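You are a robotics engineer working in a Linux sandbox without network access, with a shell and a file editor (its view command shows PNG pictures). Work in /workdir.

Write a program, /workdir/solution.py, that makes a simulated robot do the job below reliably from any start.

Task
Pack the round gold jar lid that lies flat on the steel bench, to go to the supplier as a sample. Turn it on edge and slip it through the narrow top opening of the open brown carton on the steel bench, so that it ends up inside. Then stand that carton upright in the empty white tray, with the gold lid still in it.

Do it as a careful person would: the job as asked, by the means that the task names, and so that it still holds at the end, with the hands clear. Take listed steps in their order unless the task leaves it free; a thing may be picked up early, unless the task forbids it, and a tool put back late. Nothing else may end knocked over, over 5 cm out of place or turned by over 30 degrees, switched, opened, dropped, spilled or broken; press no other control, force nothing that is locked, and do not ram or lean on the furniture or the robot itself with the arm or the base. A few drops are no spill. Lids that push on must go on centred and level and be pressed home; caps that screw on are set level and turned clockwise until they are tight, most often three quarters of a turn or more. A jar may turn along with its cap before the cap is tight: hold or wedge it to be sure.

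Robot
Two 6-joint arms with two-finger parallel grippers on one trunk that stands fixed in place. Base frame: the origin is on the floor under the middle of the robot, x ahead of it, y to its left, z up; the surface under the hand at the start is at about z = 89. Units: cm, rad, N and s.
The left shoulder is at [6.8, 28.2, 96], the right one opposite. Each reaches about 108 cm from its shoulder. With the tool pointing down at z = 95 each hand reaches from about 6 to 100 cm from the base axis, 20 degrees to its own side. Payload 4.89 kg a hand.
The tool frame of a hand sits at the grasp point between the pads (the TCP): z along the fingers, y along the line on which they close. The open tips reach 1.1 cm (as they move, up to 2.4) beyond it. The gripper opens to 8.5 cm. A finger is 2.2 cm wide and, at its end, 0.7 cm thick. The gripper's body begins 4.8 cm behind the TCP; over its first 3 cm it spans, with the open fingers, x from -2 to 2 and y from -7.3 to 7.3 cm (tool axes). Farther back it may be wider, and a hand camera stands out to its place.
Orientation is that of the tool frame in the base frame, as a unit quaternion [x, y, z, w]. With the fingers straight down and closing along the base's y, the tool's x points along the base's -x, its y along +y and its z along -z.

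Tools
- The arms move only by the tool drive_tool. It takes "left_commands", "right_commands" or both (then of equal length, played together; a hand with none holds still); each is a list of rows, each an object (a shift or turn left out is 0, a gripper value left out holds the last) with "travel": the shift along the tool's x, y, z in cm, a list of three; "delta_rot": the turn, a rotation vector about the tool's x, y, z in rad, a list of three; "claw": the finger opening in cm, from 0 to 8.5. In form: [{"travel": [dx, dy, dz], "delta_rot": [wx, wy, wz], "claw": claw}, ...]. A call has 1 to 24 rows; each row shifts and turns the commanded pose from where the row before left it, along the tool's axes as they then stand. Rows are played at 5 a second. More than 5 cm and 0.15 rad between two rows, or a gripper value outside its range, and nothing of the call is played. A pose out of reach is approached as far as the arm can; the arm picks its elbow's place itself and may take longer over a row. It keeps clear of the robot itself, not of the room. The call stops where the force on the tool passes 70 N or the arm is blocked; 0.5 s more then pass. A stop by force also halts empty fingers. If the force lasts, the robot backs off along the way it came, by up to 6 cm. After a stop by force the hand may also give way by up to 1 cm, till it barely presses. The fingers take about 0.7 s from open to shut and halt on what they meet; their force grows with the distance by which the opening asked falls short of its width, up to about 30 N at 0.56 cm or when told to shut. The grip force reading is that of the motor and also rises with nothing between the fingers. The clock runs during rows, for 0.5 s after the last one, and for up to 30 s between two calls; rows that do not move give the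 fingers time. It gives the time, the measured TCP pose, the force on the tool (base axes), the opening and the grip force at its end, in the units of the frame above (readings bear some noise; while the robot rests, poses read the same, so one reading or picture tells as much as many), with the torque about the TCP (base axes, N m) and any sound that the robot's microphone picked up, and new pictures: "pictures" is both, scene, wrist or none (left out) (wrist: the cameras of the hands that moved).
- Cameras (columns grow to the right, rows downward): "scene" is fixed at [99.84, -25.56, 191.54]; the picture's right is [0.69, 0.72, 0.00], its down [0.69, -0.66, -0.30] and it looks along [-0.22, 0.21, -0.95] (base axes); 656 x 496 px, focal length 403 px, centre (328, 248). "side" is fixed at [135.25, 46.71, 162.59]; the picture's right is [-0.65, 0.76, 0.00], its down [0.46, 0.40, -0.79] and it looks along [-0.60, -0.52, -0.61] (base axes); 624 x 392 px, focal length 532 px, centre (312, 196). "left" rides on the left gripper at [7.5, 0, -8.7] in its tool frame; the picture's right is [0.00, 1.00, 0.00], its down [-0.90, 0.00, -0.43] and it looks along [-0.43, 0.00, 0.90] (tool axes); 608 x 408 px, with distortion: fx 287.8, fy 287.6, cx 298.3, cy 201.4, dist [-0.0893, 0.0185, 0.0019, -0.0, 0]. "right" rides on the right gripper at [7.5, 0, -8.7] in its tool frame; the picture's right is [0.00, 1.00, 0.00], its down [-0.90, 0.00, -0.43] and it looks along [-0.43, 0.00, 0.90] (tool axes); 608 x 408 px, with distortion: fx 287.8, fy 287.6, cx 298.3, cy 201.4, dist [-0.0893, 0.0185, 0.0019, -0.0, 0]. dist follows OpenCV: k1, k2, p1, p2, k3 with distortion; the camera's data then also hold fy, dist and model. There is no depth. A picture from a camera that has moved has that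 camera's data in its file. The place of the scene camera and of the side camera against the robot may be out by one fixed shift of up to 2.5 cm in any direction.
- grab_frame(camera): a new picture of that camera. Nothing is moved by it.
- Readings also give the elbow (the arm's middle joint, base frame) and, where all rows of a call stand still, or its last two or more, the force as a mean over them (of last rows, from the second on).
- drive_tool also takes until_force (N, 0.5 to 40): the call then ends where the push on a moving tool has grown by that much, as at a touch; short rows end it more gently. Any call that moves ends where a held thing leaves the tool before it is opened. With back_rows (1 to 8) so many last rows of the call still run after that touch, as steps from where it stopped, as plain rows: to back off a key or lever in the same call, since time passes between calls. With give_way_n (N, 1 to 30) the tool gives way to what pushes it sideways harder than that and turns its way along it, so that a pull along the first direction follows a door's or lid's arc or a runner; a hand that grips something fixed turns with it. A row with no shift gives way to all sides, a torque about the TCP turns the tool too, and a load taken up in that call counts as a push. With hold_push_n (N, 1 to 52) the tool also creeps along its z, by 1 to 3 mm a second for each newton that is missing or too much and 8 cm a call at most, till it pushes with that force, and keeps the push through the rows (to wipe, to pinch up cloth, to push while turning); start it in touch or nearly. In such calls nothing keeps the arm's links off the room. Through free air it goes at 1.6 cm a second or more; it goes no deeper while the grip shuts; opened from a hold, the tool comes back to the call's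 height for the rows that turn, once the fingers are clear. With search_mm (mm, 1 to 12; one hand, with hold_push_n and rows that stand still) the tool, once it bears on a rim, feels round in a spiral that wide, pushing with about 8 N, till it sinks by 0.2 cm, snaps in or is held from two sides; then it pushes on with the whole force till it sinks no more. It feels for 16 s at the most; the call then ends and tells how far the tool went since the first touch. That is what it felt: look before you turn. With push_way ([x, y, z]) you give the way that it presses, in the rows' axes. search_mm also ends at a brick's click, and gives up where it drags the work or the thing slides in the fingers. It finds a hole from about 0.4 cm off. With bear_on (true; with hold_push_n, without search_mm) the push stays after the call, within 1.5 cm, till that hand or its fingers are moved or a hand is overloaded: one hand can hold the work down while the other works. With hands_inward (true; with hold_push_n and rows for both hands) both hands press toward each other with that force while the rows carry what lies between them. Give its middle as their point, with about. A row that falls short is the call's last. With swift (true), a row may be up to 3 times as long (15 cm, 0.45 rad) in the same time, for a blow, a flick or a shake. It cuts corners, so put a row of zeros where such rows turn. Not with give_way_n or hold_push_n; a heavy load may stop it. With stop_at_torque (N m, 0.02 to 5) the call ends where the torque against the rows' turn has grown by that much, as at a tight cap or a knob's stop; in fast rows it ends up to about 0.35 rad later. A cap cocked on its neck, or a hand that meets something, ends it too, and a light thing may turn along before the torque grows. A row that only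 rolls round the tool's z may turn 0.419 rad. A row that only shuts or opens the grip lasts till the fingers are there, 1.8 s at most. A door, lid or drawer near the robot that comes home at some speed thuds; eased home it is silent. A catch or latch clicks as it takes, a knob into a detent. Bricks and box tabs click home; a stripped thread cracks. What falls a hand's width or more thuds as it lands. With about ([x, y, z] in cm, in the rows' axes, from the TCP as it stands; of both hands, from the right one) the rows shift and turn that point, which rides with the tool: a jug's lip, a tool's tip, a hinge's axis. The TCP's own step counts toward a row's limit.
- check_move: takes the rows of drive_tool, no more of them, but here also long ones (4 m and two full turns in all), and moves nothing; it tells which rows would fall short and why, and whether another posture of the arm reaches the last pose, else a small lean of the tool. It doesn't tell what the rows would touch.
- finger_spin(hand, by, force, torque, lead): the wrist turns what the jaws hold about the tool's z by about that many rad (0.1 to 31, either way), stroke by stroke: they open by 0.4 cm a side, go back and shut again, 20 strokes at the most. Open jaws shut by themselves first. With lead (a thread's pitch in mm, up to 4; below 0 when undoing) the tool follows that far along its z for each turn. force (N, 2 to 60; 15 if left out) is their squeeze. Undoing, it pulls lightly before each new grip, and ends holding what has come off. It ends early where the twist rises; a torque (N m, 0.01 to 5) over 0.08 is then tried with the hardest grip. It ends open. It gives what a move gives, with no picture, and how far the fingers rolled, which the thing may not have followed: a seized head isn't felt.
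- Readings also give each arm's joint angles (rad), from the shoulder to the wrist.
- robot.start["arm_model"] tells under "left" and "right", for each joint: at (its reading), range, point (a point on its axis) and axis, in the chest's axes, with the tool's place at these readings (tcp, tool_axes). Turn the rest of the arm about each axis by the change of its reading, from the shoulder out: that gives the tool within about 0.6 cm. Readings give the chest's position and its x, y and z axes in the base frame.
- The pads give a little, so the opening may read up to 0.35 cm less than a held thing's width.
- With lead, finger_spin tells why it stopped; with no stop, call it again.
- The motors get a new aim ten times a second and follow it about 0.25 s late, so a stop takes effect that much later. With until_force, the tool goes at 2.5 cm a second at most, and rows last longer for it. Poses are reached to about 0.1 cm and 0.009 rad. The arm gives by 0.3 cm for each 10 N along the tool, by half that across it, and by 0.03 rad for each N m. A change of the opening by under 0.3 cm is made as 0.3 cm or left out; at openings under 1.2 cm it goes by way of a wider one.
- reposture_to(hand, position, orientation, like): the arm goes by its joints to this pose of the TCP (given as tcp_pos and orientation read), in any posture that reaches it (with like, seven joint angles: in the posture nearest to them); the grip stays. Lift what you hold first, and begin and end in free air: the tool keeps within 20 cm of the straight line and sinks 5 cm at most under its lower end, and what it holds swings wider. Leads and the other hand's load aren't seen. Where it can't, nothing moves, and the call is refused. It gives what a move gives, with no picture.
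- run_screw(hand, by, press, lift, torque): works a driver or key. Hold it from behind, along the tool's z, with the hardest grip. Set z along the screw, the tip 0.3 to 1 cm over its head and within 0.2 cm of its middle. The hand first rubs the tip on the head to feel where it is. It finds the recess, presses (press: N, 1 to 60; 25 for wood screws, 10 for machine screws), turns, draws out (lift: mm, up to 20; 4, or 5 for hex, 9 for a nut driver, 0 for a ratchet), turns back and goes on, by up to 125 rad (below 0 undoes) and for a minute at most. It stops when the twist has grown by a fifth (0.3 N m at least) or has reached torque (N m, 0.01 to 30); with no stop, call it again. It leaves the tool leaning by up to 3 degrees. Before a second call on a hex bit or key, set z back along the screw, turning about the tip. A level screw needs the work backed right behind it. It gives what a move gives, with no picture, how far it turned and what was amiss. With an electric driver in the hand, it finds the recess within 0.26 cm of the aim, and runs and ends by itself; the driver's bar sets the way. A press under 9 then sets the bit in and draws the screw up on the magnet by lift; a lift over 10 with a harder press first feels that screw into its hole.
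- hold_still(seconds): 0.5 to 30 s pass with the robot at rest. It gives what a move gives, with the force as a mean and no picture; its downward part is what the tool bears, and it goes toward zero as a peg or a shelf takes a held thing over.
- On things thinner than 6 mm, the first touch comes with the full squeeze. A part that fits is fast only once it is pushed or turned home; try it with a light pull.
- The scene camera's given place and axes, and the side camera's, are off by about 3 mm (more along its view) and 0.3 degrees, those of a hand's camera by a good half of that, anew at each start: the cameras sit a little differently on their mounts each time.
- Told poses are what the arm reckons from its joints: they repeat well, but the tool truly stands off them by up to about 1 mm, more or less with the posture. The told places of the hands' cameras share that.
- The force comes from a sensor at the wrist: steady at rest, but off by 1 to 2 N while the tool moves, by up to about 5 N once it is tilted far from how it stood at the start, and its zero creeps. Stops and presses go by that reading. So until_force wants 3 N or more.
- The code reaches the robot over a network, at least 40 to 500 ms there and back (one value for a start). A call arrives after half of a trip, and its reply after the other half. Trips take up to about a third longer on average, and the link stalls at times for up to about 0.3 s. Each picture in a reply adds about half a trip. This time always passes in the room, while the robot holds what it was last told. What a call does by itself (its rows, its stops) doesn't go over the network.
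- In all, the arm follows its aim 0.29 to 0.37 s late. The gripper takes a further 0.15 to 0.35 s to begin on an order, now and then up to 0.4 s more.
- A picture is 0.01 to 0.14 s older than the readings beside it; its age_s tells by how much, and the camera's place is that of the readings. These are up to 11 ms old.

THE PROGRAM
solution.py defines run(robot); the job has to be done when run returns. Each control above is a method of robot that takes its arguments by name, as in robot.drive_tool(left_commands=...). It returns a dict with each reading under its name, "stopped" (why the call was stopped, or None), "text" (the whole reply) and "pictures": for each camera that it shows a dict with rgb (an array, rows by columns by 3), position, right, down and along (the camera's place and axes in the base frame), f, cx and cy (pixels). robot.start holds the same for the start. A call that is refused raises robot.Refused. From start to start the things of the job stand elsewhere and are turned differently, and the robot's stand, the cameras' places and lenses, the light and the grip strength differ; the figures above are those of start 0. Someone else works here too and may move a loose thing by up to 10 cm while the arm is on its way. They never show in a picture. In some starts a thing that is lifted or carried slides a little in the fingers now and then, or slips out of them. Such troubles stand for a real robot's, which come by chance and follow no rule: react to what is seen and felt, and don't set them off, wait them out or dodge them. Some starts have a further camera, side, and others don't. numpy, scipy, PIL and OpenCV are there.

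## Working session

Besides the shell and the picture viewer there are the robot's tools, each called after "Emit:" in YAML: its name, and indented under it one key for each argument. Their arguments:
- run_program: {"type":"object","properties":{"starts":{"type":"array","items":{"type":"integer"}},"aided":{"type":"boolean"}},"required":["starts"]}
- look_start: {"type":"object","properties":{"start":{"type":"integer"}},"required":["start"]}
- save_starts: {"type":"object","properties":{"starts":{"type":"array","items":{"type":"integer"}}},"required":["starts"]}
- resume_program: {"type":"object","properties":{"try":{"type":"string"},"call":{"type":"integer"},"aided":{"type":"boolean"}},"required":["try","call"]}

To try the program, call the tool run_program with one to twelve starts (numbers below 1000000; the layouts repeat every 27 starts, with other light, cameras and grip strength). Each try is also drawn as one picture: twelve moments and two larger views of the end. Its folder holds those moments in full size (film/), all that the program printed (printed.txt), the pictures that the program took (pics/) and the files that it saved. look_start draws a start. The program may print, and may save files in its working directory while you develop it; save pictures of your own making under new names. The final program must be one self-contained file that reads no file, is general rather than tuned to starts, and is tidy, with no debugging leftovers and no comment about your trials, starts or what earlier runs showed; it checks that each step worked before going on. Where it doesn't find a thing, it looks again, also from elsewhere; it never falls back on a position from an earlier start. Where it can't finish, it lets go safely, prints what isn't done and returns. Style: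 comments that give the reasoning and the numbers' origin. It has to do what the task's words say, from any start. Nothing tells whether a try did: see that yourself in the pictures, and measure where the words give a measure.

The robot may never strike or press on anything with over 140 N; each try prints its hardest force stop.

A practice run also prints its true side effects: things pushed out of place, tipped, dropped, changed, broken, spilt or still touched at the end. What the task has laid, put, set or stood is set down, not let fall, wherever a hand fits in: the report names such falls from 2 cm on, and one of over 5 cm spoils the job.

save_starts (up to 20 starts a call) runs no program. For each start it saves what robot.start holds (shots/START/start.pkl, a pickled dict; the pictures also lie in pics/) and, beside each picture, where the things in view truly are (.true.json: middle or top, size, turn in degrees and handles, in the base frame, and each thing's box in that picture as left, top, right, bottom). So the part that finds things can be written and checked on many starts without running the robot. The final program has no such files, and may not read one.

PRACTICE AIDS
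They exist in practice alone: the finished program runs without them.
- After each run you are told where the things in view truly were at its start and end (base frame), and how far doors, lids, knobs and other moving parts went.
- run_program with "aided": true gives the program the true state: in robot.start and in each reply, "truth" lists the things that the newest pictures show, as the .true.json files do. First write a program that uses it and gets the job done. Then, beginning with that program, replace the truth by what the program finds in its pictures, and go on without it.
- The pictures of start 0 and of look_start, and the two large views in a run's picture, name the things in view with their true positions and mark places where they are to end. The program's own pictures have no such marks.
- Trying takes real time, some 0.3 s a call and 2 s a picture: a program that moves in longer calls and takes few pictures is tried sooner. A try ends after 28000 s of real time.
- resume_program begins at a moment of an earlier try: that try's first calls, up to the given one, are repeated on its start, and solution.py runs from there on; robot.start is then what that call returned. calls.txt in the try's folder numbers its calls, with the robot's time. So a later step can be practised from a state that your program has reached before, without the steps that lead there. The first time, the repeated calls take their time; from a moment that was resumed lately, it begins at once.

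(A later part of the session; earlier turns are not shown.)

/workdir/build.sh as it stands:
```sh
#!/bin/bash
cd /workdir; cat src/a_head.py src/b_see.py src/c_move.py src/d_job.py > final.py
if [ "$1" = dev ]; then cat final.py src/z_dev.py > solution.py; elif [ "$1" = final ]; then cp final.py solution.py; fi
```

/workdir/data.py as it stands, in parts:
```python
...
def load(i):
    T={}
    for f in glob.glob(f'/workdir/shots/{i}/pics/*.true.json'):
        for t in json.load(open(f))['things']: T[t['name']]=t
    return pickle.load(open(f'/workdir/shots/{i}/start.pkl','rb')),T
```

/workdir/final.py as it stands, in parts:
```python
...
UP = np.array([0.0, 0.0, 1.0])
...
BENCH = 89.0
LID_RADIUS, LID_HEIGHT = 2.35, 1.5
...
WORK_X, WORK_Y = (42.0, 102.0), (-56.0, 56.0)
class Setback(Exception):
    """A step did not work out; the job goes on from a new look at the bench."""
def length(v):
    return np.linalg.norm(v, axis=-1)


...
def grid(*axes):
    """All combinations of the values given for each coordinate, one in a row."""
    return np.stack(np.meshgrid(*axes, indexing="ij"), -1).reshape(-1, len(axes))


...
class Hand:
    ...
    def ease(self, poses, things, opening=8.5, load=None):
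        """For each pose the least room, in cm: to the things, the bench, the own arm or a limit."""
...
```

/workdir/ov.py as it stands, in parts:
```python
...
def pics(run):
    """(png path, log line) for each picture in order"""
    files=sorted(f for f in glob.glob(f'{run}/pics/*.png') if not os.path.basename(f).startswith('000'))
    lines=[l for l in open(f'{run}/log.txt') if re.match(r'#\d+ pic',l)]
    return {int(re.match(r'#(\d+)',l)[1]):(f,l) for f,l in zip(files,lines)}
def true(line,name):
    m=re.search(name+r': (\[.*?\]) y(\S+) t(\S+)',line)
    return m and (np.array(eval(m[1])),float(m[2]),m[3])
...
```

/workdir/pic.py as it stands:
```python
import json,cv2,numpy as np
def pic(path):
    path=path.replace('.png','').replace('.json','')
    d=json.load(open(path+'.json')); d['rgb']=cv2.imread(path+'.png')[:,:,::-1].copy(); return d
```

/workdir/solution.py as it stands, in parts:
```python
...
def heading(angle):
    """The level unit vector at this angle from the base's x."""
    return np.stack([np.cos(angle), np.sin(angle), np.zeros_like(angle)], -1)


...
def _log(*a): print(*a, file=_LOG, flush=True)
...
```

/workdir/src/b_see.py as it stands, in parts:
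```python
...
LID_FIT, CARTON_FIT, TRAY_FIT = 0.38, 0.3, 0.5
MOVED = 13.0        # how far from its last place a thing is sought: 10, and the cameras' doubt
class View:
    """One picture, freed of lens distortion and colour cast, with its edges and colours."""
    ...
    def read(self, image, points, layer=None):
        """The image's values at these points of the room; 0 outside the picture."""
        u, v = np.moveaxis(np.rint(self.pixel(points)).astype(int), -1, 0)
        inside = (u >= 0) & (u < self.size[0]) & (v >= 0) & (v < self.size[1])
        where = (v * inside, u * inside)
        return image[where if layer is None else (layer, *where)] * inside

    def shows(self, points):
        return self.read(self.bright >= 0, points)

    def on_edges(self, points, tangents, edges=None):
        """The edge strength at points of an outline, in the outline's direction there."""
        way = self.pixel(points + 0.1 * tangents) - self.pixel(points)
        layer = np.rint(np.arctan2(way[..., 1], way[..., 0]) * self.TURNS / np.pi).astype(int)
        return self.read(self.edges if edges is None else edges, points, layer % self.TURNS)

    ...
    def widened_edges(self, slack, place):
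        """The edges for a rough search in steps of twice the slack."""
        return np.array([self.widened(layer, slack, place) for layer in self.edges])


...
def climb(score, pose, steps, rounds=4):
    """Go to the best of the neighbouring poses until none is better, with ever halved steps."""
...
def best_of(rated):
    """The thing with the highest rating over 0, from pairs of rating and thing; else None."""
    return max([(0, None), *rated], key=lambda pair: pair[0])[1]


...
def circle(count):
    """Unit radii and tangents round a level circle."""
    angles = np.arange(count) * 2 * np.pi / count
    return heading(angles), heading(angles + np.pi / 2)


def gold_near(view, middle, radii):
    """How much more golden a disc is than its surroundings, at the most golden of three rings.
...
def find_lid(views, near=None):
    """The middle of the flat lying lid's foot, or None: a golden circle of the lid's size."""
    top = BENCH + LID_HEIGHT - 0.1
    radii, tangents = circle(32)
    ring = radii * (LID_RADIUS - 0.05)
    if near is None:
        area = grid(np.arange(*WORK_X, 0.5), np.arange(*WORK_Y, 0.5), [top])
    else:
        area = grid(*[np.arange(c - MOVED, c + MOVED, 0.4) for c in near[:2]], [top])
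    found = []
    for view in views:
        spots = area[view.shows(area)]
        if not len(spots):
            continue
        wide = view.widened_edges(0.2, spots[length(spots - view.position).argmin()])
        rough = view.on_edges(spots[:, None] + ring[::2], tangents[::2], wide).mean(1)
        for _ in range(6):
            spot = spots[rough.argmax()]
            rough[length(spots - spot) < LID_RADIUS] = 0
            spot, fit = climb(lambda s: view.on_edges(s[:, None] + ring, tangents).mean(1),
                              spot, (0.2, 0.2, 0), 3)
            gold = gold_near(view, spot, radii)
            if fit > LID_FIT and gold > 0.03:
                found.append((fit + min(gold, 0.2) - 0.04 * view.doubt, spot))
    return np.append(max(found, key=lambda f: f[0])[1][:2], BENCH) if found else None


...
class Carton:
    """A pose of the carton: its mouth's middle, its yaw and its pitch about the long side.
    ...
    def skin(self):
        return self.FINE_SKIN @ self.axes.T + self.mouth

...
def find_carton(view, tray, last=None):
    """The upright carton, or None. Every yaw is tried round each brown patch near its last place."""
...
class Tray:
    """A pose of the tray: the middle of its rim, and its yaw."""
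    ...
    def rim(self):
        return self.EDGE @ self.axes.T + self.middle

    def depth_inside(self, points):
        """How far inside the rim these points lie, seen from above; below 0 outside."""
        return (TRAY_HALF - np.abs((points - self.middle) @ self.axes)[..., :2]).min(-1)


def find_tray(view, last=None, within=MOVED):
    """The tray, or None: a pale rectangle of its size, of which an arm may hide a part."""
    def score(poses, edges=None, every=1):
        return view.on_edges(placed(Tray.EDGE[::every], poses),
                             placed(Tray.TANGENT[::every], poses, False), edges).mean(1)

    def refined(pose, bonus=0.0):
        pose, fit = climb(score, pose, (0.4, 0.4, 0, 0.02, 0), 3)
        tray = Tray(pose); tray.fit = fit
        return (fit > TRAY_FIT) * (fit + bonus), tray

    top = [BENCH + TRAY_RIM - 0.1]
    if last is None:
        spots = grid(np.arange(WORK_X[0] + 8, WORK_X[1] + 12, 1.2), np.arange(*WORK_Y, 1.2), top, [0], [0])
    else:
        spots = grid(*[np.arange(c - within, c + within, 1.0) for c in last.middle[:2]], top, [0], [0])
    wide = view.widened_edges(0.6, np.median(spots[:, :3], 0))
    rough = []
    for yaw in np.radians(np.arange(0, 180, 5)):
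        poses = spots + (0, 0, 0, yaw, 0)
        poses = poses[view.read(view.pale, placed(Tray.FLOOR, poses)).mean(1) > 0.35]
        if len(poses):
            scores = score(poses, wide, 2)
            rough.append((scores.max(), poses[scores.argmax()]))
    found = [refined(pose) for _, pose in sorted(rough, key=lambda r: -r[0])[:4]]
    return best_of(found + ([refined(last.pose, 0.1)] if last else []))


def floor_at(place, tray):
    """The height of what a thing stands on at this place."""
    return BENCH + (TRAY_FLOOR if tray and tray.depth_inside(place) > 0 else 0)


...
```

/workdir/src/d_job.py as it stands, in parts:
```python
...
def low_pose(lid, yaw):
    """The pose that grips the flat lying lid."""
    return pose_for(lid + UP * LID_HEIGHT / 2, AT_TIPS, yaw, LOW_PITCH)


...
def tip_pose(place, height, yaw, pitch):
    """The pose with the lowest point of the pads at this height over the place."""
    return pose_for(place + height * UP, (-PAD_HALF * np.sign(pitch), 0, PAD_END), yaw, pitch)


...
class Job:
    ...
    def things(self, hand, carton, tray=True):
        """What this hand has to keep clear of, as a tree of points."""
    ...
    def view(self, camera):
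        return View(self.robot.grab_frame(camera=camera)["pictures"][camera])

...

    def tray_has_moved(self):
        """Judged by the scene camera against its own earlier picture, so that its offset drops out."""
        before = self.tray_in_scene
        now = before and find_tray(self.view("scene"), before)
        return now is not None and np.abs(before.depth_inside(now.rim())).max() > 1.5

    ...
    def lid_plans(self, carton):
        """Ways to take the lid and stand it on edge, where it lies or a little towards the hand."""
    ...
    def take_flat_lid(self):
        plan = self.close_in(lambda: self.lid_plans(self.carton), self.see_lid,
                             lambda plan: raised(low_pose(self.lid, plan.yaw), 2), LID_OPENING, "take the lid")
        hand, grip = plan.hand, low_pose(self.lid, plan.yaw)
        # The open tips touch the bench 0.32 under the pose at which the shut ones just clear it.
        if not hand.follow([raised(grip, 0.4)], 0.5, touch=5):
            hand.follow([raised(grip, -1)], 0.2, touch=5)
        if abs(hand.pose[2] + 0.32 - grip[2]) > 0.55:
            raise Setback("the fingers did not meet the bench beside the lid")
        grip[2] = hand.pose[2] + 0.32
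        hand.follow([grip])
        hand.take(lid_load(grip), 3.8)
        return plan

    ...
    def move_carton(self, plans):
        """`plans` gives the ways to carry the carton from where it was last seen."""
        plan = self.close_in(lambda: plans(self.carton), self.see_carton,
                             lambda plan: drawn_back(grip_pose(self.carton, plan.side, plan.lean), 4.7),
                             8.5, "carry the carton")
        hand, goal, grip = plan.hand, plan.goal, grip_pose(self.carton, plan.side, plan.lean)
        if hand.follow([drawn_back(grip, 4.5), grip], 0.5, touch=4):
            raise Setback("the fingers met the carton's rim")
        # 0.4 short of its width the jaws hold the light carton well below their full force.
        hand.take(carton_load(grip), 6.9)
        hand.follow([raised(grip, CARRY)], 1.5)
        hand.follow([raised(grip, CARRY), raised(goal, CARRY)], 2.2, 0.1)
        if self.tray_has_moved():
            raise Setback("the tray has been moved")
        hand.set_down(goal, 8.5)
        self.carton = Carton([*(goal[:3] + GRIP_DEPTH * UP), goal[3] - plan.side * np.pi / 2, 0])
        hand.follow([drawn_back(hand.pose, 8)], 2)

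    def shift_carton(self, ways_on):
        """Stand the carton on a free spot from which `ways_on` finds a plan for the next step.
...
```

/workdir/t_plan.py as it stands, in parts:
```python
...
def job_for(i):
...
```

View /workdir/v/a.png

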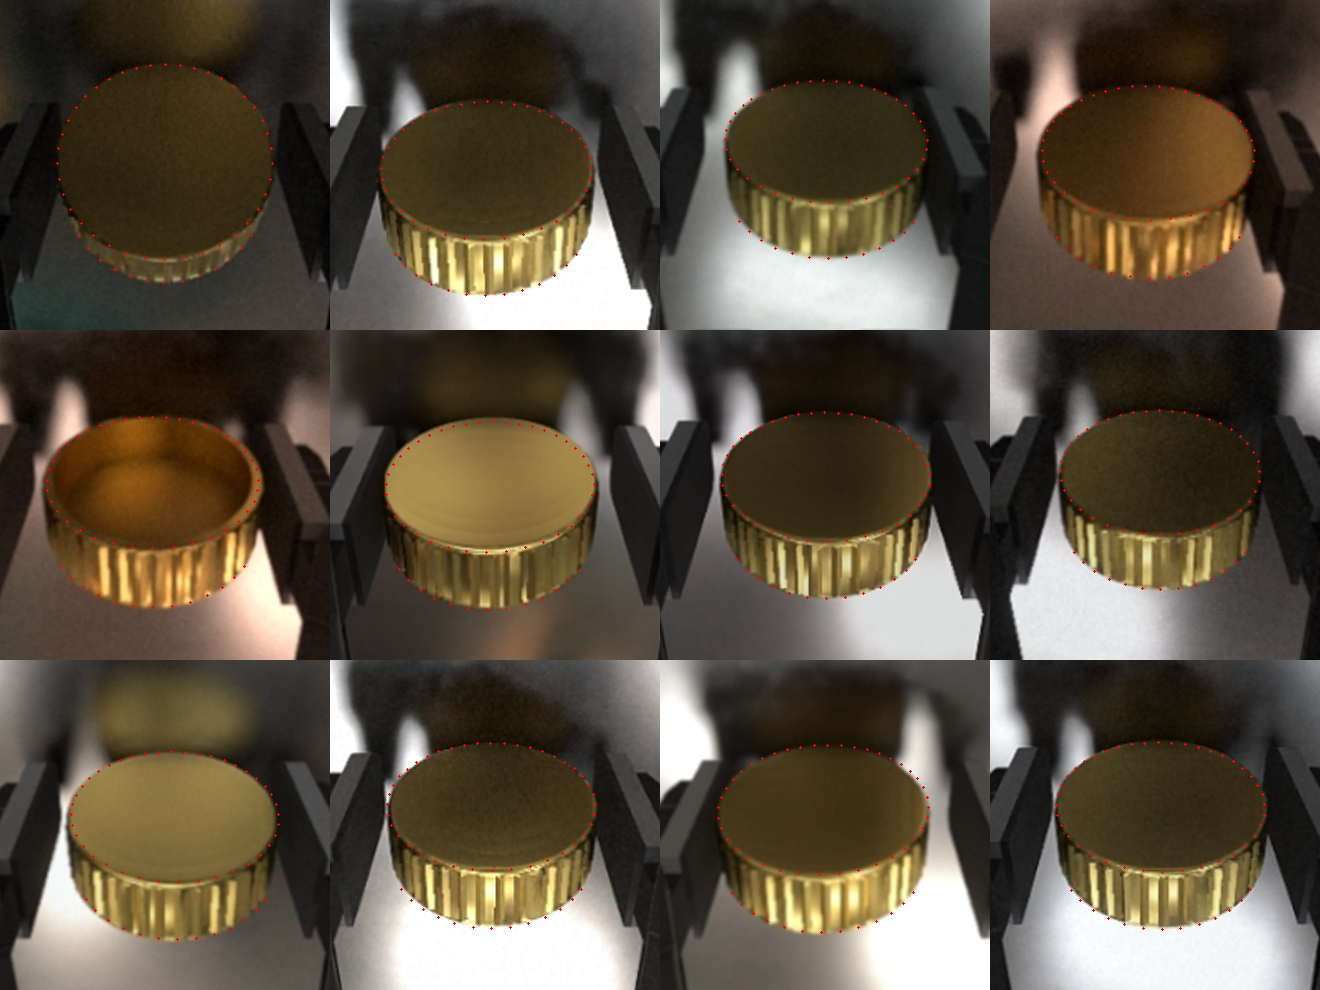

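View /workdir/v/b.png

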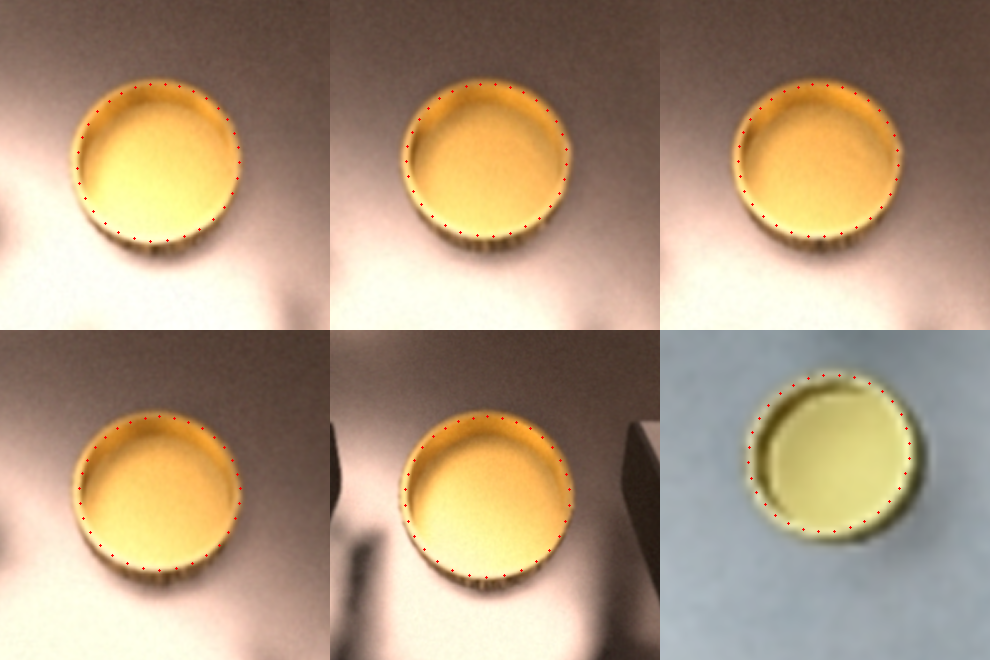

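```bash
cd /workdir && cat > t12.py <<'E'
from ov import *
def old(some):
    high, low = some.max(1), some.min(1)
    grey = some[(high > 70) & (high < 240) & (low > 0.75 * high)]
    if len(grey)<100: return np.ones(3)
    return np.median(grey / grey.mean(1, keepdims=True), 0)
def new(some):
    high, low = some.max(1), some.min(1)
    grey = some[(high > 70) & (high < 240) & (low > 0.55 * high)]
    t=grey / grey.mean(1, keepdims=True); c=np.median(t,0)
    return c
for run in sorted(glob.glob(sys.argv[1])):
    P=pics(run); R={}
    for n,(f,l) in P.items():
        rgb=cv2.GaussianBlur(cv2.imread(f)[:,:,::-1].astype(np.float32),(0,0),.7); some=rgb[::3,::3].reshape(-1,3)
        R.setdefault(l.split()[2],[]).append([(c[[0,2]]/c[1]) for c in (old(some),new(some))])
    o=run[-3:]
    for cam in ('scene','left','right'):
        a=np.array(R[cam]); o+=f' |{cam[0]}'
        for k in (0,1): o+=' r%.2f-%.2f b%.2f-%.2f;'%(a[:,k,0].min(),a[:,k,0].max(),a[:,k,1].min(),a[:,k,1].max()) if cam!='scene' or k else ''
    print(o.replace('0.','.'))
E
python3 t12.py 'runs/011*';python3 t12.py 'runs/009*'
```

```text
200 |s r1.00-1.01 b.97-.98; |l r1.04-1.08 b.94-.97; r1.04-1.08 b.93-.97; |r r1.05-1.06 b.94-.96; r1.05-1.07 b.94-.96;
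201 |s r1.05-1.05 b.95-.95; |l r1.01-1.03 b.97-.98; r1.01-1.03 b.97-.98; |r r1.12-1.13 b.90-.90; r1.13-1.15 b.89-.90;
202 |s r1.03-1.04 b.97-.97; |l r.98-.99 b.97-.98; r.98-1.00 b.96-.97; |r r.96-.97 b1.01-1.01; r.96-.98 b1.00-1.01;
203 |s r.95-.96 b1.02-1.02; |l r.86-1.20 b.85-1.00; r1.23-1.28 b.85-.88; |r r1.02-1.02 b.97-.97; r1.02-1.02 b.96-.97;
204 |s r1.02-1.03 b.98-.99; |l r1.05-1.07 b.96-.97; r1.05-1.07 b.96-.97; |r r.99-1.00 b.98-.99; r.99-1.00 b.98-.99;
205 |s r1.03-1.03 b1.02-1.03; |l r1.03-1.06 b.97-1.01; r1.03-1.06 b.97-1.01; |r r1.03-1.05 b.98-.99; r1.03-1.06 b.98-.99;
206 |s r1.04-1.04 b.99-.99; |l r1.02-1.04 b.97-.99; r1.02-1.05 b.97-.99; |r r1.11-1.11 b.95-.95; r1.11-1.11 b.95-.95;
207 |s r.99-1.00 b.99-.99; |l r1.04-1.06 b.94-.97; r1.04-1.06 b.94-.97; |r r1.05-1.05 b.93-.94; r1.05-1.06 b.93-.94;
208 |s r1.05-1.06 b.96-.97; |l r1.02-1.04 b.96-.98; r1.02-1.05 b.95-.97; |r r.99-.99 b.98-.99; r.99-.99 b.98-.98;
209 |s r1.05-1.05 b.93-.93; |l r1.05-1.08 b.91-.94; r1.05-1.08 b.91-.94; |r r1.02-1.04 b.92-.94; r1.02-1.05 b.92-.94;
210 |s r1.03-1.03 b.99-.99; |l r1.00-1.00 b1.00-1.01; r1.00-1.01 b.99-1.01; |r r1.02-1.02 b.99-.99; r1.02-1.02 b.99-.99;
211 |s r1.03-1.04 b.99-1.00; |l r1.06-1.08 b.96-.98; r1.07-1.08 b.96-.97; |r r.99-1.01 b.99-1.00; r.99-1.01 b.99-1.00;
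108 |s r1.00-1.00 b.99-.99; |l r1.03-1.05 b.95-.98; r1.03-1.06 b.94-.98; |r r1.01-1.01 b1.00-1.00; r1.01-1.01 b.99-1.00;
110 |s r1.00-1.00 b.96-.96; |l r1.07-1.10 b.90-.92; r1.08-1.10 b.90-.92; |r r1.04-1.07 b.90-.91; r1.04-1.07 b.90-.91;
111 |s r.97-.97 b1.01-1.01; |l r1.03-1.05 b.93-.96; r1.03-1.06 b.93-.96; |r r1.01-1.02 b.99-1.00; r1.01-1.02 b.99-1.00;
113 |s r.99-.99 b1.02-1.02; |l r1.02-1.04 b.99-1.00; r1.02-1.05 b.98-1.00; |r r1.09-1.11 b.94-.96; r1.09-1.11 b.94-.96;
114 |s r1.07-1.07 b.97-.97; |l r1.06-1.09 b.94-.97; r1.07-1.10 b.94-.96; |r r1.09-1.11 b.94-.96; r1.09-1.11 b.94-.96;
115 |s r.99-.99 b1.00-1.00; |l r1.06-1.10 b.89-.92; r1.07-1.10 b.89-.92; |r r1.05-1.08 b.89-.92; r1.05-1.09 b.88-.91;
116 |s r1.02-1.02 b.95-.95; |l r1.00-1.04 b.94-.97; r1.00-1.05 b.93-.96; |r r1.00-1.00 b.98-.98; r1.00-1.00 b.98-.98;
117 |s r1.03-1.03 b1.00-1.00; |l r1.08-1.11 b.94-.97; r1.08-1.12 b.94-.97; |r r1.05-1.10 b.95-.97; r1.05-1.10 b.94-.97;
118 |s r.93-.93 b1.05-1.05; |l r1.03-1.06 b.97-1.00; r1.04-1.06 b.97-.99; |r r1.07-1.08 b.93-.96; r1.07-1.08 b.93-.96;
121 |s r1.07-1.07 b1.00-1.00; |l r1.00-1.02 b1.00-1.02; r1.00-1.03 b.99-1.02; |r r1.03-1.05 b.96-.98; r1.04-1.06 b.96-.98;
129 |s r1.08-1.08 b.94-.94; |l r1.05-1.07 b.96-.97; r1.05-1.07 b.95-.97; |r r1.03-1.03 b.98-.99; r1.03-1.03 b.98-.99;
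134 |s r1.04-1.04 b.97-.97; |l r.98-.98 b.99-.99; r.98-.98 b.99-.99; |r r1.08-1.11 b.92-.95; r1.08-1.12 b.92-.94;
```

```bash
cd /workdir && python3 - <<'E'
p='src/b_see.py'; s=open(p).read()
s=s.replace("(low > 0.75 * high)","(low > 0.55 * high)")
open(p,'w').write(s)
E
./build.sh dev; cat > t13.py <<'E'
from ov import *
from multiprocessing import Pool
def cands(view):
    top = BENCH + LID_HEIGHT - 0.1; radii, tangents = circle(32); ring = radii * (LID_RADIUS - 0.05)
    area = grid(np.arange(*WORK_X, 0.5), np.arange(*WORK_Y, 0.5), [top]); spots = area[view.shows(area)]
    if not len(spots): return []
    wide = view.widened_edges(0.2, spots[length(spots - view.position).argmin()])
    rough = view.on_edges(spots[:, None] + ring[::2], tangents[::2], wide).mean(1); o=[]
    for _ in range(6):
        spot = spots[rough.argmax()]; rough[length(spots - spot) < LID_RADIUS] = 0
        spot, fit = climb(lambda s: view.on_edges(s[:, None] + ring, tangents).mean(1), spot, (0.2, 0.2, 0), 3)
        o.append((spot,fit,gold_near(view, spot, radii)))
    return o
def do(a):
    run,n,f,l=a; v=View(pic(f)); T=true(l,'lid'); R=[]
    for s,fit,g in cands(v):
        ok=bool(T and T[0][2]<90 and length((s-T[0])[:2])<3.2)
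        if T and T[0][2]>90 and (T[0][2]>93 or v.doubt<1): continue
        R.append((run[-3:],n,l.split()[2],ok,fit,g,*s[:2]))
    return R
if __name__=='__main__':
    J=[(run,n,f,l) for run in sorted(glob.glob('runs/009*')+glob.glob('runs/011*')) for n,(f,l) in pics(run).items()]
    R=sum(Pool(os.cpu_count()).map(do,J),[]); import pickle; pickle.dump(R,open('lidc.pkl','wb'))
    print(len(J),os.cpu_count())
    t=[r for r in R if r[3]]; f=[r for r in R if not r[3]]
    F=lambda r:'%s#%d %s f%.2f g%.2f (%.0f,%.0f)'%(r[0],r[1],r[2],*r[4:])
    print('true worst gold',*map(F,sorted([r for r in t if r[4]>.38],key=lambda r:r[5])[:8]),sep='\n ')
    print('true worst fit',*map(F,sorted([r for r in t if r[5]>.03],key=lambda r:r[4])[:5]),sep='\n ')
    print('false best fit',*map(F,sorted(f,key=lambda r:-r[4])[:6]),sep='\n ')
    print('false best gold',*map(F,sorted([r for r in f if r[4]>.3],key=lambda r:-r[5])[:6]),sep='\n ')
E
time python3 t13.py
```

```text
593 2
true worst gold
 206#25 side f0.39 g-0.09 (63,34)
 206#4 right f0.42 g-0.00 (66,32)
 200#6 side f0.44 g0.00 (78,18)
 118#65 scene f0.46 g0.03 (66,36)
 117#22 scene f0.44 g0.04 (71,21)
 200#6 side f0.43 g0.04 (74,19)
 110#6 side f0.46 g0.04 (61,15)
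 118#68 side f0.44 g0.04 (66,35)
true worst fit
 205#8 left f0.16 g0.06 (65,24)
 203#70 left f0.21 g0.11 (69,33)
 117#34 left f0.23 g0.04 (72,24)
 205#12 left f0.24 g0.03 (65,29)
 204#15 left f0.25 g0.05 (72,23)
false best fit
 121#32 left f0.74 g0.19 (63,28)
 121#48 left f0.73 g0.26 (63,28)
 121#46 left f0.72 g0.25 (63,28)
 118#24 scene f0.72 g0.25 (69,24)
 121#43 left f0.71 g0.18 (63,28)
 121#50 left f0.70 g0.26 (63,28)
false best gold
 118#32 left f0.67 g0.35 (69,23)
 118#34 left f0.69 g0.35 (69,23)
 118#36 left f0.63 g0.34 (69,23)
 121#38 scene f0.63 g0.27 (64,27)
 121#48 left f0.73 g0.26 (63,28)
 118#27 side f0.69 g0.26 (68,23)
real	0m54.472s
user	1m36.750s
sys	0m9.883s
```

```bash
cd /workdir && grep -h "^#32 \|^#38 " runs/009_start121/log.txt | cut -c1-100;  grep -h "^#24 \|^#32 " runs/009_start118/log.txt | cut -c1-100; python3 - <<'E'
import pickle
R=pickle.load(open('lidc.pkl','rb'))
R=[r for r in R if r[0] not in ('121','118')]
t=[r for r in R if r[3]]; f=[r for r in R if not r[3]]
F=lambda r:'%s#%d %s f%.2f g%.2f (%.0f,%.0f)'%(r[0],r[1],r[2],*r[4:])
print('false best fit',*map(F,sorted(f,key=lambda r:-r[4])[:8]),sep='\n ')
print('false best gold',*map(F,sorted([r for r in f if r[4]>.33],key=lambda r:-r[5])[:8]),sep='\n ')
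import numpy as np
for cam in ('scene','side','left','right'):
    B={}
    for r in t:
        if r[2]==cam and r[4]>B.get(r[:2],(0,))[0]: B[r[:2]]=r[4:6]
    a=np.array(list(B.values())); print(cam,len(a),np.percentile(a[:,0],[0,5,20,50]).round(2),np.percentile(a[a[:,0]>.38,1],[0,5,20,50]).round(2))
E
```

```text
#32 pic left
#38 pic scene
#24 pic scene
#32 pic left
false best fit
 210#17 scene f0.64 g-0.03 (57,23)
 113#6 side f0.54 g-0.06 (102,37)
 116#3 scene f0.54 g-0.02 (92,33)
 114#6 side f0.53 g-0.14 (95,21)
 116#3 scene f0.52 g-0.07 (101,35)
 114#6 side f0.51 g-0.14 (100,19)
 210#4 right f0.51 g0.01 (77,50)
 129#89 right f0.51 g-0.01 (77,33)
false best gold
 114#4 left f0.46 g0.09 (76,-2)
 201#54 scene f0.36 g0.07 (78,-3)
 203#52 left f0.33 g0.06 (68,35)
 114#11 left f0.33 g0.06 (69,-12)
 114#4 left f0.40 g0.06 (80,2)
 203#10 left f0.41 g0.04 (69,25)
 111#38 left f0.38 g0.04 (67,-33)
 110#3 scene f0.34 g0.04 (61,-36)
scene 28 [0.43 0.46 0.66 0.77] [0.04 0.09 0.21 0.23]
side 27 [0.39 0.44 0.55 0.73] [-0.09  0.02  0.1   0.2 ]
left 105 [0.28 0.52 0.64 0.7 ] [0.05 0.16 0.19 0.23]
right 29 [0.35 0.36 0.59 0.67] [-0.    0.13  0.16  0.18]
```

```bash
cd /workdir && python3 - <<'E'
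p='src/b_see.py'; s=open(p).read()
s=s.replace('''            if fit > LID_FIT and gold > 0.03:
                found.append((fit + min(gold, 0.2) - 0.04 * view.doubt, spot))
    return np.append(max(found, key=lambda f: f[0])[1][:2], BENCH) if found else None
''','''            # The lid gives 0.15 to 0.25 of gold; round things that are not golden reach a fit of 0.6.
            rating = fit + 2 * min(gold, 0.2)
            if rating > 0.66 and gold > 0:
                found.append((rating - 0.04 * view.doubt, np.append(spot[:2], BENCH)))
    return best_of(found)
''')
open(p,'w').write(s)
E
./build.sh dev; cat > t_cov.py <<'E'
from t_plan import *
from multiprocessing import Pool
def do(i):
    j,s=job_for(i); rng=np.random.default_rng(i); l0=j.lid.copy(); R=[]
    card=j.cutter[:,0].min()
    edge=load(i)[1].get('batch card',{'centre':[64]})['centre'][0]-14
    while len(R)<14:
        p=l0+(j.carton.mouth-l0)*rng.uniform(0,.9)+rng.normal(0,9,3); p[2]=89
        if p[0]<edge+1 or cKDTree(j.carton.skin()).query(p+UP)[0]<2.5 or abs(j.tray.depth_inside(p))<2.8 or cKDTree(j.cutter).query(p+UP*1.5)[0]<2.5: continue
        p[2]=floor_at(p,j.tray); j.lid=p
        if j.lid_plans(j.carton): R.append((i,*p[:2].round(),'ok')); continue
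        top=max(h.ease(np.array([tip_pose(p,.2,y,pt) for y in np.radians(range(0,360,15)) for pt in (0,.4,-.4)]),j.things(h,j.carton),6).max() for h in j.hands)
        j.move_carton=lambda plans:None
        try: j.shift_carton(j.lid_plans); r='shift'
        except Setback: r='FAIL'
        R.append((i,*p[:2].round(),r+(' tray' if p[2]>89 else '')+(' top' if top>.8 else ' notop')))
    return R
if __name__=='__main__':
    R=sum(Pool(2).map(do,range(27)),[])
    import collections; print(collections.Counter(r[3] for r in R)); print([(r[0],int(r[1]),int(r[2])) for r in R if 'FAIL' in r[3]])
E
time timeout 570 python3 t_cov.py
```

```text
Counter({'ok': 337, 'FAIL top': 16, 'shift top': 14, 'shift notop': 5, 'FAIL notop': 4, 'FAIL tray top': 2})
[(0, 81, 1), (0, 91, 14), (0, 95, 27), (0, 91, 22), (0, 89, 1), (3, 97, 14), (4, 89, -8), (7, 67, -9), (8, 74, 13), (8, 57, 6), (8, 87, 31), (8, 75, 12), (9, 95, 32), (12, 71, -8), (12, 62, -5), (12, 62, -3), (14, 81, 19), (17, 57, 15), (17, 57, 16), (17, 57, 14), (17, 90, 5), (21, 83, 10)]
real	2m39.008s
user	5m8.646s
sys	0m1.395s
```

```bash
cd /workdir && python3 - <<'E'
p='src/d_job.py'; s=open(p).read()
a=s.index('    def tray_has_moved'); b=s.index('    # The lid\n')
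s=s[:a]+'''    def check_bench(self, carton_too=False):
        """See from the scene camera that what the hand's camera does not show has kept its place.

        The tray is held against this camera's own earlier picture, so that its offset drops out.
        """
        view, before = self.view("scene"), self.tray_in_scene
        tray = before and find_tray(view, before)
        if tray and np.abs(before.depth_inside(tray.rim())).max() > 1.5:
            raise Setback("the tray has been moved")
        carton = carton_too and find_carton(view, self.tray, self.carton)
        if carton and length(carton.mouth - self.carton.mouth) > view.doubt + 1:
            raise Setback("the carton has been moved")

'''+s[b:]
s=s.replace('''        if self.tray_has_moved():
            raise Setback("the tray has been moved")
''','''        self.check_bench()
''')
s=s.replace('''        hand, grip = plan.hand, low_pose(self.lid, plan.yaw)
''','''        self.check_bench(carton_too=True)
        hand, grip = plan.hand, low_pose(self.lid, plan.yaw)
''')
open(p,'w').write(s)
E
./build.sh dev; grep -h -A1 "pic scene" runs/011*/log.txt | grep find_tray | sed 's/.* f\(0\.[0-9]*\).*/\1/; s/.*None.*/None/' | sort | uniq -c | tr '\n' ' '
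```

```text
      1 0.52       1 0.54       1 0.55       2 0.56       1 0.59       2 0.62       1 0.63       1 0.67       1 0.69       1 0.72       1 None 
```

```bash
cd /workdir && python3 - <<'E'
p='src/b_see.py'; s=open(p).read()
s=s.replace("def find_tray(view, last=None, within=MOVED):","def find_tray(view, last=None, within=MOVED, least_fit=TRAY_FIT):").replace("(fit > TRAY_FIT) * (fit + bonus)","(fit > least_fit) * (fit + bonus)")
open(p,'w').write(s)
p='src/d_job.py'; s=open(p).read()
s=s.replace("find_tray(view, before)\n","find_tray(view, before, least_fit=0.35)     # the arm may hide half of it\n")
open(p,'w').write(s)
E
cat > src/y_shake.py <<'E'

# ================= development only: wrong beliefs, as if things had been moved
_rng = np.random.default_rng(); _done = set()
def _shift(r=9.5): return r * heading(_rng.uniform(0, 2 * np.pi))
def _once(name, change):
    f = getattr(Job, name)
    def g(s, *a, **k):
        if name not in _done:
            _done.add(name); _log('@@ shake before', name); change(s)
        return f(s, *a, **k)
    setattr(Job, name, g)
def _lid(s): s.lid = s.lid + _shift()
def _carton(s): s.carton = Carton(s.carton.pose + (*_shift(), _rng.uniform(-.5, .5), 0))
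def _tray(s):
    d = (*_shift(), _rng.uniform(-.2, .2), 0); s.tray = Tray(s.tray.pose + d); s.tray_in_scene = Tray(s.tray_in_scene.pose + d)
def _lid_ok(s):
    l = s.lid
    for _ in range(10):
        s.lid = l + _shift()
        if s.lid_plans(s.carton): return
    s.lid = l
_once('take_flat_lid', _lid_ok); _once('put_lid_in', _carton); _once('lid_shows_in_carton', _carton)
_once('move_carton', _carton if _rng.random() < .5 else _tray)
E
./build.sh dev; cat src/y_shake.py >> solution.py; python3 -c "import ast;ast.parse(open('solution.py').read())"
```

```text
(no output)
```

Emit:
run_program:
  starts: [212,213,214,215,217,219,221,223]
  aided: true

```text
start 212: the program ran to its end; ended at 241 s after 124 calls; force stops 0; side effects: none; picture: runs/012_start212/film.png
truly, at the start (base frame, cm): lid middle [65.0, 28.5, 89.7], turned -90.0 degrees; box top [52.7, 29.0, 89.4], turned -151.0 degrees; soap box middle [52.7, 29.0, 94.0], turned -151.0 degrees; white drying tray top [79.1, -4.1, 89.4], turned 76.0 degrees; soap box flap middle [54.4, 26.0, 100.7], turned to 135.0 degrees (shut 0.0, open 135.0); drying tray middle [79.1, -4.1, 90.1], turned 76.0 degrees; batch card middle [59.0, -31.0, 89.0], turned -87.0 degrees
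truly, at the end (base frame, cm): lid middle [79.7, -4.9, 92.2], turned 179.0 degrees; box top [78.6, -4.2, 89.8], turned 180.0 degrees; soap box middle [78.6, -4.2, 94.4], turned 180.0 degrees; white drying tray top [79.1, -4.1, 89.4], turned 76.0 degrees; batch card middle [59.0, -31.0, 89.0], turned -87.0 degrees
truly, parts that move: soap box flap turns from 0 (shut) to 135 (open) degrees: 135 at the start, 135 to 135.1 on the way, 135.1 at the end; eleventh wire peg turns from 0 (shut) to 360 (open) degrees: -0 at the start, -0 to -0 on the way, -0 at the end; soap cutter handle turns from 0 (shut) to 74 (open) degrees: 74 at the start, 74 to 74 on the way, 74 at the end; tenth wire peg turns from 0 (shut) to 360 (open) degrees: -0 at the start, -0 to -0 on the way, -0 at the end; ninth wire peg turns from 0 (shut) to 360 (open) degrees: 0 at the start, 0 to 0 on the way, 0 at the end; eighth wire peg turns from 0 (shut) to 360 (open) degrees: -0 at the start, -0 to -0 on the way, -0 at the end; seventh wire peg turns from 0 (shut) to 360 (open) degrees: -0 at the start, -0 to -0 on the way, -0 at the end
Setback: the carton is not where it was seen
Setback: things are not where they should be to put the lid in
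Setback: the tray has been moved
Done: the lid is in the carton, which stands in the tray.

start 213: the program ran to its end; ended at 140 s after 77 calls; force stops 0; side effects: none; picture: runs/012_start213/film.png
truly, at the start (base frame, cm): lid middle [65.0, 23.5, 89.7], turned -90.0 degrees; box top [48.6, 20.6, 89.4], turned -136.0 degrees; soap box middle [48.6, 20.6, 94.0], turned -136.0 degrees; white drying tray top [84.7, -31.3, 89.4], turned -3.0 degrees; soap box flap middle [51.0, 18.1, 100.7], turned to 135.0 degrees (shut 0.0, open 135.0); batch card middle [59.0, -36.0, 89.0], turned -87.0 degrees; soap cutter handle middle [91.4, 50.0, 104.9], turned to 74.0 degrees (shut 0.0, open 74.0); tenth wire peg middle [99.1, 38.0, 113.8], turned to -0.0 degrees (shut 0.0, open 360.0); ninth wire peg middle [99.1, 40.9, 113.8], turned to 0.0 degrees (shut 0.0, open 360.0); eleventh wire peg middle [99.1, 35.2, 113.8], turned to -0.0 degrees (shut 0.0, open 360.0); eighth wire peg middle [99.1, 43.7, 113.8], turned to -0.0 degrees (shut 0.0, open 360.0); seventh wire peg middle [99.1, 46.6, 113.8], turned to -0.0 degrees (shut 0.0, open 360.0); sixth wire peg middle [99.1, 49.5, 113.8], turned to 0.0 degrees (shut 0.0, open 360.0); fifth wire peg middle [99.1, 52.3, 113.8], turned to 0.0 degrees (shut 0.0, open 360.0); drying tray middle [84.7, -31.3, 90.1], turned -3.0 degrees; fourth wire peg middle [99.1, 55.2, 113.8], turned to -0.0 degrees (shut 0.0, open 360.0)
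truly, at the end (base frame, cm): box top [80.9, -31.3, 89.8], turned -136.0 degrees; soap box middle [80.9, -31.3, 94.4], turned -136.0 degrees; white drying tray top [84.7, -31.3, 89.4], turned -3.0 degrees; batch card middle [59.0, -36.0, 89.0], turned -87.0 degrees; soap box flap middle [83.3, -33.8, 101.1], turned to 135.0 degrees (shut 0.0, open 135.0); soap cutter handle middle [91.4, 50.0, 104.9], turned to 74.0 degrees (shut 0.0, open 74.0)
truly, parts that move: soap box flap turns from 0 (shut) to 135 (open) degrees: 135 at the start, 135 to 135 on the way, 135 at the end; soap cutter handle turns from 0 (shut) to 74 (open) degrees: 74 at the start, 74 to 74 on the way, 74 at the end; tenth wire peg turns from 0 (shut) to 360 (open) degrees: -0 at the start, -0 to -0 on the way, -0 at the end; ninth wire peg turns from 0 (shut) to 360 (open) degrees: 0 at the start, 0 to 0 on the way, 0 at the end; eleventh wire peg turns from 0 (shut) to 360 (open) degrees: -0 at the start, -0 to -0 on the way, -0 at the end; eighth wire peg turns from 0 (shut) to 360 (open) degrees: -0 at the start, -0 to -0 on the way, -0 at the end; seventh wire peg turns from 0 (shut) to 360 (open) degrees: -0 at the start, -0 to -0 on the way, -0 at the end; sixth wire peg turns from 0 (shut) to 360 (open) degrees: 0 at the start, 0 to 0 on the way, 0 at the end
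Setback: things are not where they should be to take the lid
Done: the lid is in the carton, which stands in the tray.

start 214: the program ran to its end; ended at 231 s after 118 calls; force stops 0; side effects: none; picture: runs/012_start214/film.png
truly, at the start (base frame, cm): lid middle [75.0, 16.7, 89.7], turned -90.0 degrees; box top [59.7, 5.5, 89.4], turned -113.0 degrees; soap box middle [59.7, 5.5, 94.0], turned -113.0 degrees; white drying tray top [96.6, -17.1, 89.4], turned 80.0 degrees; soap box flap middle [62.9, 4.1, 100.7], turned to 135.0 degrees (shut 0.0, open 135.0); batch card middle [69.0, -36.0, 89.0], turned -87.0 degrees
truly, at the end (base frame, cm): box top [97.0, -14.6, 89.8], turned -114.0 degrees; soap box middle [97.0, -14.6, 94.4], turned -114.0 degrees; white drying tray top [96.6, -17.1, 89.4], turned 80.0 degrees; batch card middle [69.0, -36.0, 89.0], turned -87.0 degrees
truly, parts that move: soap box flap turns from 0 (shut) to 135 (open) degrees: 135 at the start, 135 to 135.1 on the way, 135.1 at the end; soap cutter handle turns from 0 (shut) to 74 (open) degrees: 74 at the start, 74 to 74 on the way, 74 at the end; eleventh wire peg turns from 0 (shut) to 360 (open) degrees: -0 at the start, -0 to -0 on the way, -0 at the end; sixth wire peg turns from 0 (shut) to 360 (open) degrees: 0 at the start, 0 to 0 on the way, 0 at the end
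Setback: things are not where they should be to put the lid in
Setback: the tray has been moved
Done: the lid is in the carton, which stands in the tray.

start 215: the program ran to its end; ended at 220 s after 120 calls; force stops 0; side effects: none; picture: runs/012_start215/film.png
truly, at the start (base frame, cm): lid middle [74.3, 15.0, 89.7], turned -90.0 degrees; box top [67.9, -15.6, 89.4], turned 138.0 degrees; soap box middle [67.9, -15.6, 94.0], turned 138.0 degrees; white drying tray top [98.5, -38.0, 89.4], turned -89.0 degrees; soap box flap middle [65.6, -18.2, 100.7], turned to 135.0 degrees (shut 0.0, open 135.0); batch card middle [64.0, -41.0, 89.0], turned -87.0 degrees
truly, at the end (base frame, cm): lid middle [98.7, -42.0, 92.2], turned 62.0 degrees; box top [98.2, -41.3, 89.8], turned -117.0 degrees; soap box middle [98.2, -41.3, 94.4], turned -117.0 degrees; white drying tray top [98.5, -38.0, 89.4], turned -89.0 degrees; batch card middle [64.0, -41.0, 89.0], turned -87.0 degrees
truly, parts that move: soap box flap turns from 0 (shut) to 135 (open) degrees: 135 at the start, 135 to 135 on the way, 135 at the end; eleventh wire peg turns from 0 (shut) to 360 (open) degrees: -0 at the start, -0 to -0 on the way, -0 at the end; tenth wire peg turns from 0 (shut) to 360 (open) degrees: -0 at the start, -0 to -0 on the way, -0 at the end; ninth wire peg turns from 0 (shut) to 360 (open) degrees: 0 at the start, 0 to 0 on the way, 0 at the end; soap cutter handle turns from 0 (shut) to 74 (open) degrees: 74 at the start, 74 to 74 on the way, 74 at the end; eighth wire peg turns from 0 (shut) to 360 (open) degrees: -0 at the start, -0 to -0 on the way, -0 at the end
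Setback: things are not where they should be to take the lid
Setback: things are not where they should be to put the lid in
Done: the lid is in the carton, which stands in the tray.

start 217: the program ran to its end; ended at 216 s after 96 calls; force stops 0; side effects: none; picture: runs/012_start217/film.png
truly, at the start (base frame, cm): lid middle [70.0, 21.9, 89.7], turned -90.0 degrees; box top [53.8, 11.5, 89.4], turned 84.0 degrees; soap box middle [53.8, 11.5, 94.0], turned 84.0 degrees; white drying tray top [84.5, -10.8, 89.4], turned -86.0 degrees; soap box flap middle [50.4, 11.9, 100.7], turned to 135.0 degrees (shut 0.0, open 135.0); batch card middle [64.0, -31.0, 89.0], turned -87.0 degrees; drying tray middle [84.5, -10.8, 90.1], turned -86.0 degrees
truly, at the end (base frame, cm): lid middle [84.3, -13.7, 92.2], turned -137.0 degrees; box top [83.9, -14.0, 89.8], turned 43.0 degrees; soap box middle [83.9, -14.0, 94.4], turned 43.0 degrees; white drying tray top [84.5, -10.8, 89.4], turned -86.0 degrees; batch card middle [64.0, -31.0, 89.0], turned -87.0 degrees
truly, parts that move: soap box flap turns from 0 (shut) to 135 (open) degrees: 135 at the start, 135 to 135.1 on the way, 135.1 at the end; eleventh wire peg turns from 0 (shut) to 360 (open) degrees: -0 at the start, -0 to -0 on the way, -0 at the end; soap cutter handle turns from 0 (shut) to 74 (open) degrees: 74 at the start, 74 to 74 on the way, 74 at the end; tenth wire peg turns from 0 (shut) to 360 (open) degrees: -0 at the start, -0 to -0 on the way, -0 at the end; ninth wire peg turns from 0 (shut) to 360 (open) degrees: 0 at the start, 0 to 0 on the way, 0 at the end; eighth wire peg turns from 0 (shut) to 360 (open) degrees: -0 at the start, -0 to -0 on the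 way, -0 at the end; seventh wire peg turns from 0 (shut) to 360 (open) degrees: -0 at the start, -0 to -0 on the way, -0 at the end
Setback: things are not where they should be to take the lid
Setback: the tray has been moved
Done: the lid is in the carton, which stands in the tray.

start 219: the program ran to its end; ended at 342 s after 158 calls; force stops 0; side effects: none; picture: runs/012_start219/film.png
truly, at the start (base frame, cm): lid middle [78.2, 25.0, 89.7], turned -90.0 degrees; box top [62.1, 6.0, 89.4], turned -122.0 degrees; soap box middle [62.1, 6.0, 94.0], turned -122.0 degrees; white drying tray top [96.6, -27.7, 89.4], turned -41.0 degrees; batch card middle [69.0, -31.0, 89.0], turned -87.0 degrees; soap box flap middle [65.1, 4.2, 100.7], turned to 135.0 degrees (shut 0.0, open 135.0)
truly, at the end (base frame, cm): lid middle [95.1, -26.5, 92.2], turned -63.0 degrees; box top [94.1, -25.9, 89.8], turned -61.0 degrees; soap box middle [94.1, -25.9, 94.4], turned -61.0 degrees; white drying tray top [96.6, -27.7, 89.4], turned -41.0 degrees; batch card middle [69.0, -31.0, 89.0], turned -87.0 degrees
truly, parts that move: soap box flap turns from 0 (shut) to 135 (open) degrees: 135 at the start, 135 to 135.1 on the way, 135.1 at the end; soap cutter handle turns from 0 (shut) to 74 (open) degrees: 74 at the start, 74 to 74 on the way, 74 at the end
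Setback: things are not where they should be to take the lid
Setback: the lid does not stand on edge
Setback: things are not where they should be to put the lid in
Setback: the tray has been moved
Done: the lid is in the carton, which stands in the tray.

start 221: the program ran to its end; ended at 260 s after 129 calls; force stops 0; side effects: box tipped; picture: runs/012_start221/film.png
truly, at the start (base frame, cm): lid middle [70.0, 27.3, 89.7], turned -90.0 degrees; box top [63.3, 7.8, 89.4], turned 20.0 degrees; soap box middle [63.3, 7.8, 94.0], turned 20.0 degrees; white drying tray top [89.7, -22.7, 89.4], turned 173.0 degrees; soap box flap middle [62.1, 11.0, 100.7], turned to 135.0 degrees (shut 0.0, open 135.0); batch card middle [64.0, -36.0, 89.0], turned -87.0 degrees
truly, at the end (base frame, cm): 
truly, parts that move: soap box flap turns from 0 (shut) to 135 (open) degrees: 135 at the start, 131.9 to 135 on the way, 131.9 at the end; soap cutter handle turns from 0 (shut) to 74 (open) degrees: 74 at the start, 74 to 74 on the way, 74 at the end; eleventh wire peg turns from 0 (shut) to 360 (open) degrees: -0 at the start, -0 to -0 on the way, -0 at the end; ninth wire peg turns from 0 (shut) to 360 (open) degrees: 0 at the start, 0 to 0 on the way, 0 at the end
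Setback: things are not where they should be to take the lid
Setback: the lid does not stand on edge
Setback: things are not where they should be to put the lid in
Setback: the carton is not where it was seen
Setback: the carton is not where it was seen
Setback: the carton is not where it was seen
Setback: the carton is not where it was seen
Setback: the carton is not where it was seen
Not done: the lid is not in the carton, and the carton does not stand in the tray.

start 223: the program ran to its end; ended at 161 s after 85 calls; force stops 0; side effects: none; picture: runs/012_start223/film.png
truly, at the start (base frame, cm): lid middle [71.2, 20.0, 89.7], turned -90.0 degrees; box top [65.1, -3.2, 89.4], turned -89.0 degrees; soap box middle [65.1, -3.2, 94.0], turned -89.0 degrees; white drying tray top [91.7, -21.5, 89.4], turned 122.0 degrees; soap box flap middle [68.6, -3.1, 100.7], turned to 135.0 degrees (shut 0.0, open 135.0); batch card middle [69.0, -36.0, 89.0], turned -87.0 degrees
truly, at the end (base frame, cm): lid middle [89.9, -19.7, 92.1], turned -89.0 degrees; box top [89.9, -19.1, 89.8], turned -89.0 degrees; soap box middle [89.9, -19.1, 94.4], turned -89.0 degrees; white drying tray top [91.7, -21.5, 89.4], turned 122.0 degrees; batch card middle [69.0, -36.0, 89.0], turned -87.0 degrees
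truly, parts that move: soap box flap turns from 0 (shut) to 135 (open) degrees: 135 at the start, 135 to 135.1 on the way, 135.1 at the end; soap cutter handle turns from 0 (shut) to 74 (open) degrees: 74 at the start, 74 to 74 on the way, 74 at the end; eleventh wire peg turns from 0 (shut) to 360 (open) degrees: -0 at the start, -0 to -0 on the way, -0 at the end; tenth wire peg turns from 0 (shut) to 360 (open) degrees: -0 at the start, -0 to -0 on the way, -0 at the end; fourth wire peg turns from 0 (shut) to 360 (open) degrees: -0 at the start, -0 to -0 on the way, -0 at the end; third wire peg turns from 0 (shut) to 360 (open) degrees: -0 at the start, -0 to -0 on the way, -0 at the end
Setback: the tray has been moved
Done: the lid is in the carton, which stands in the tray.
```

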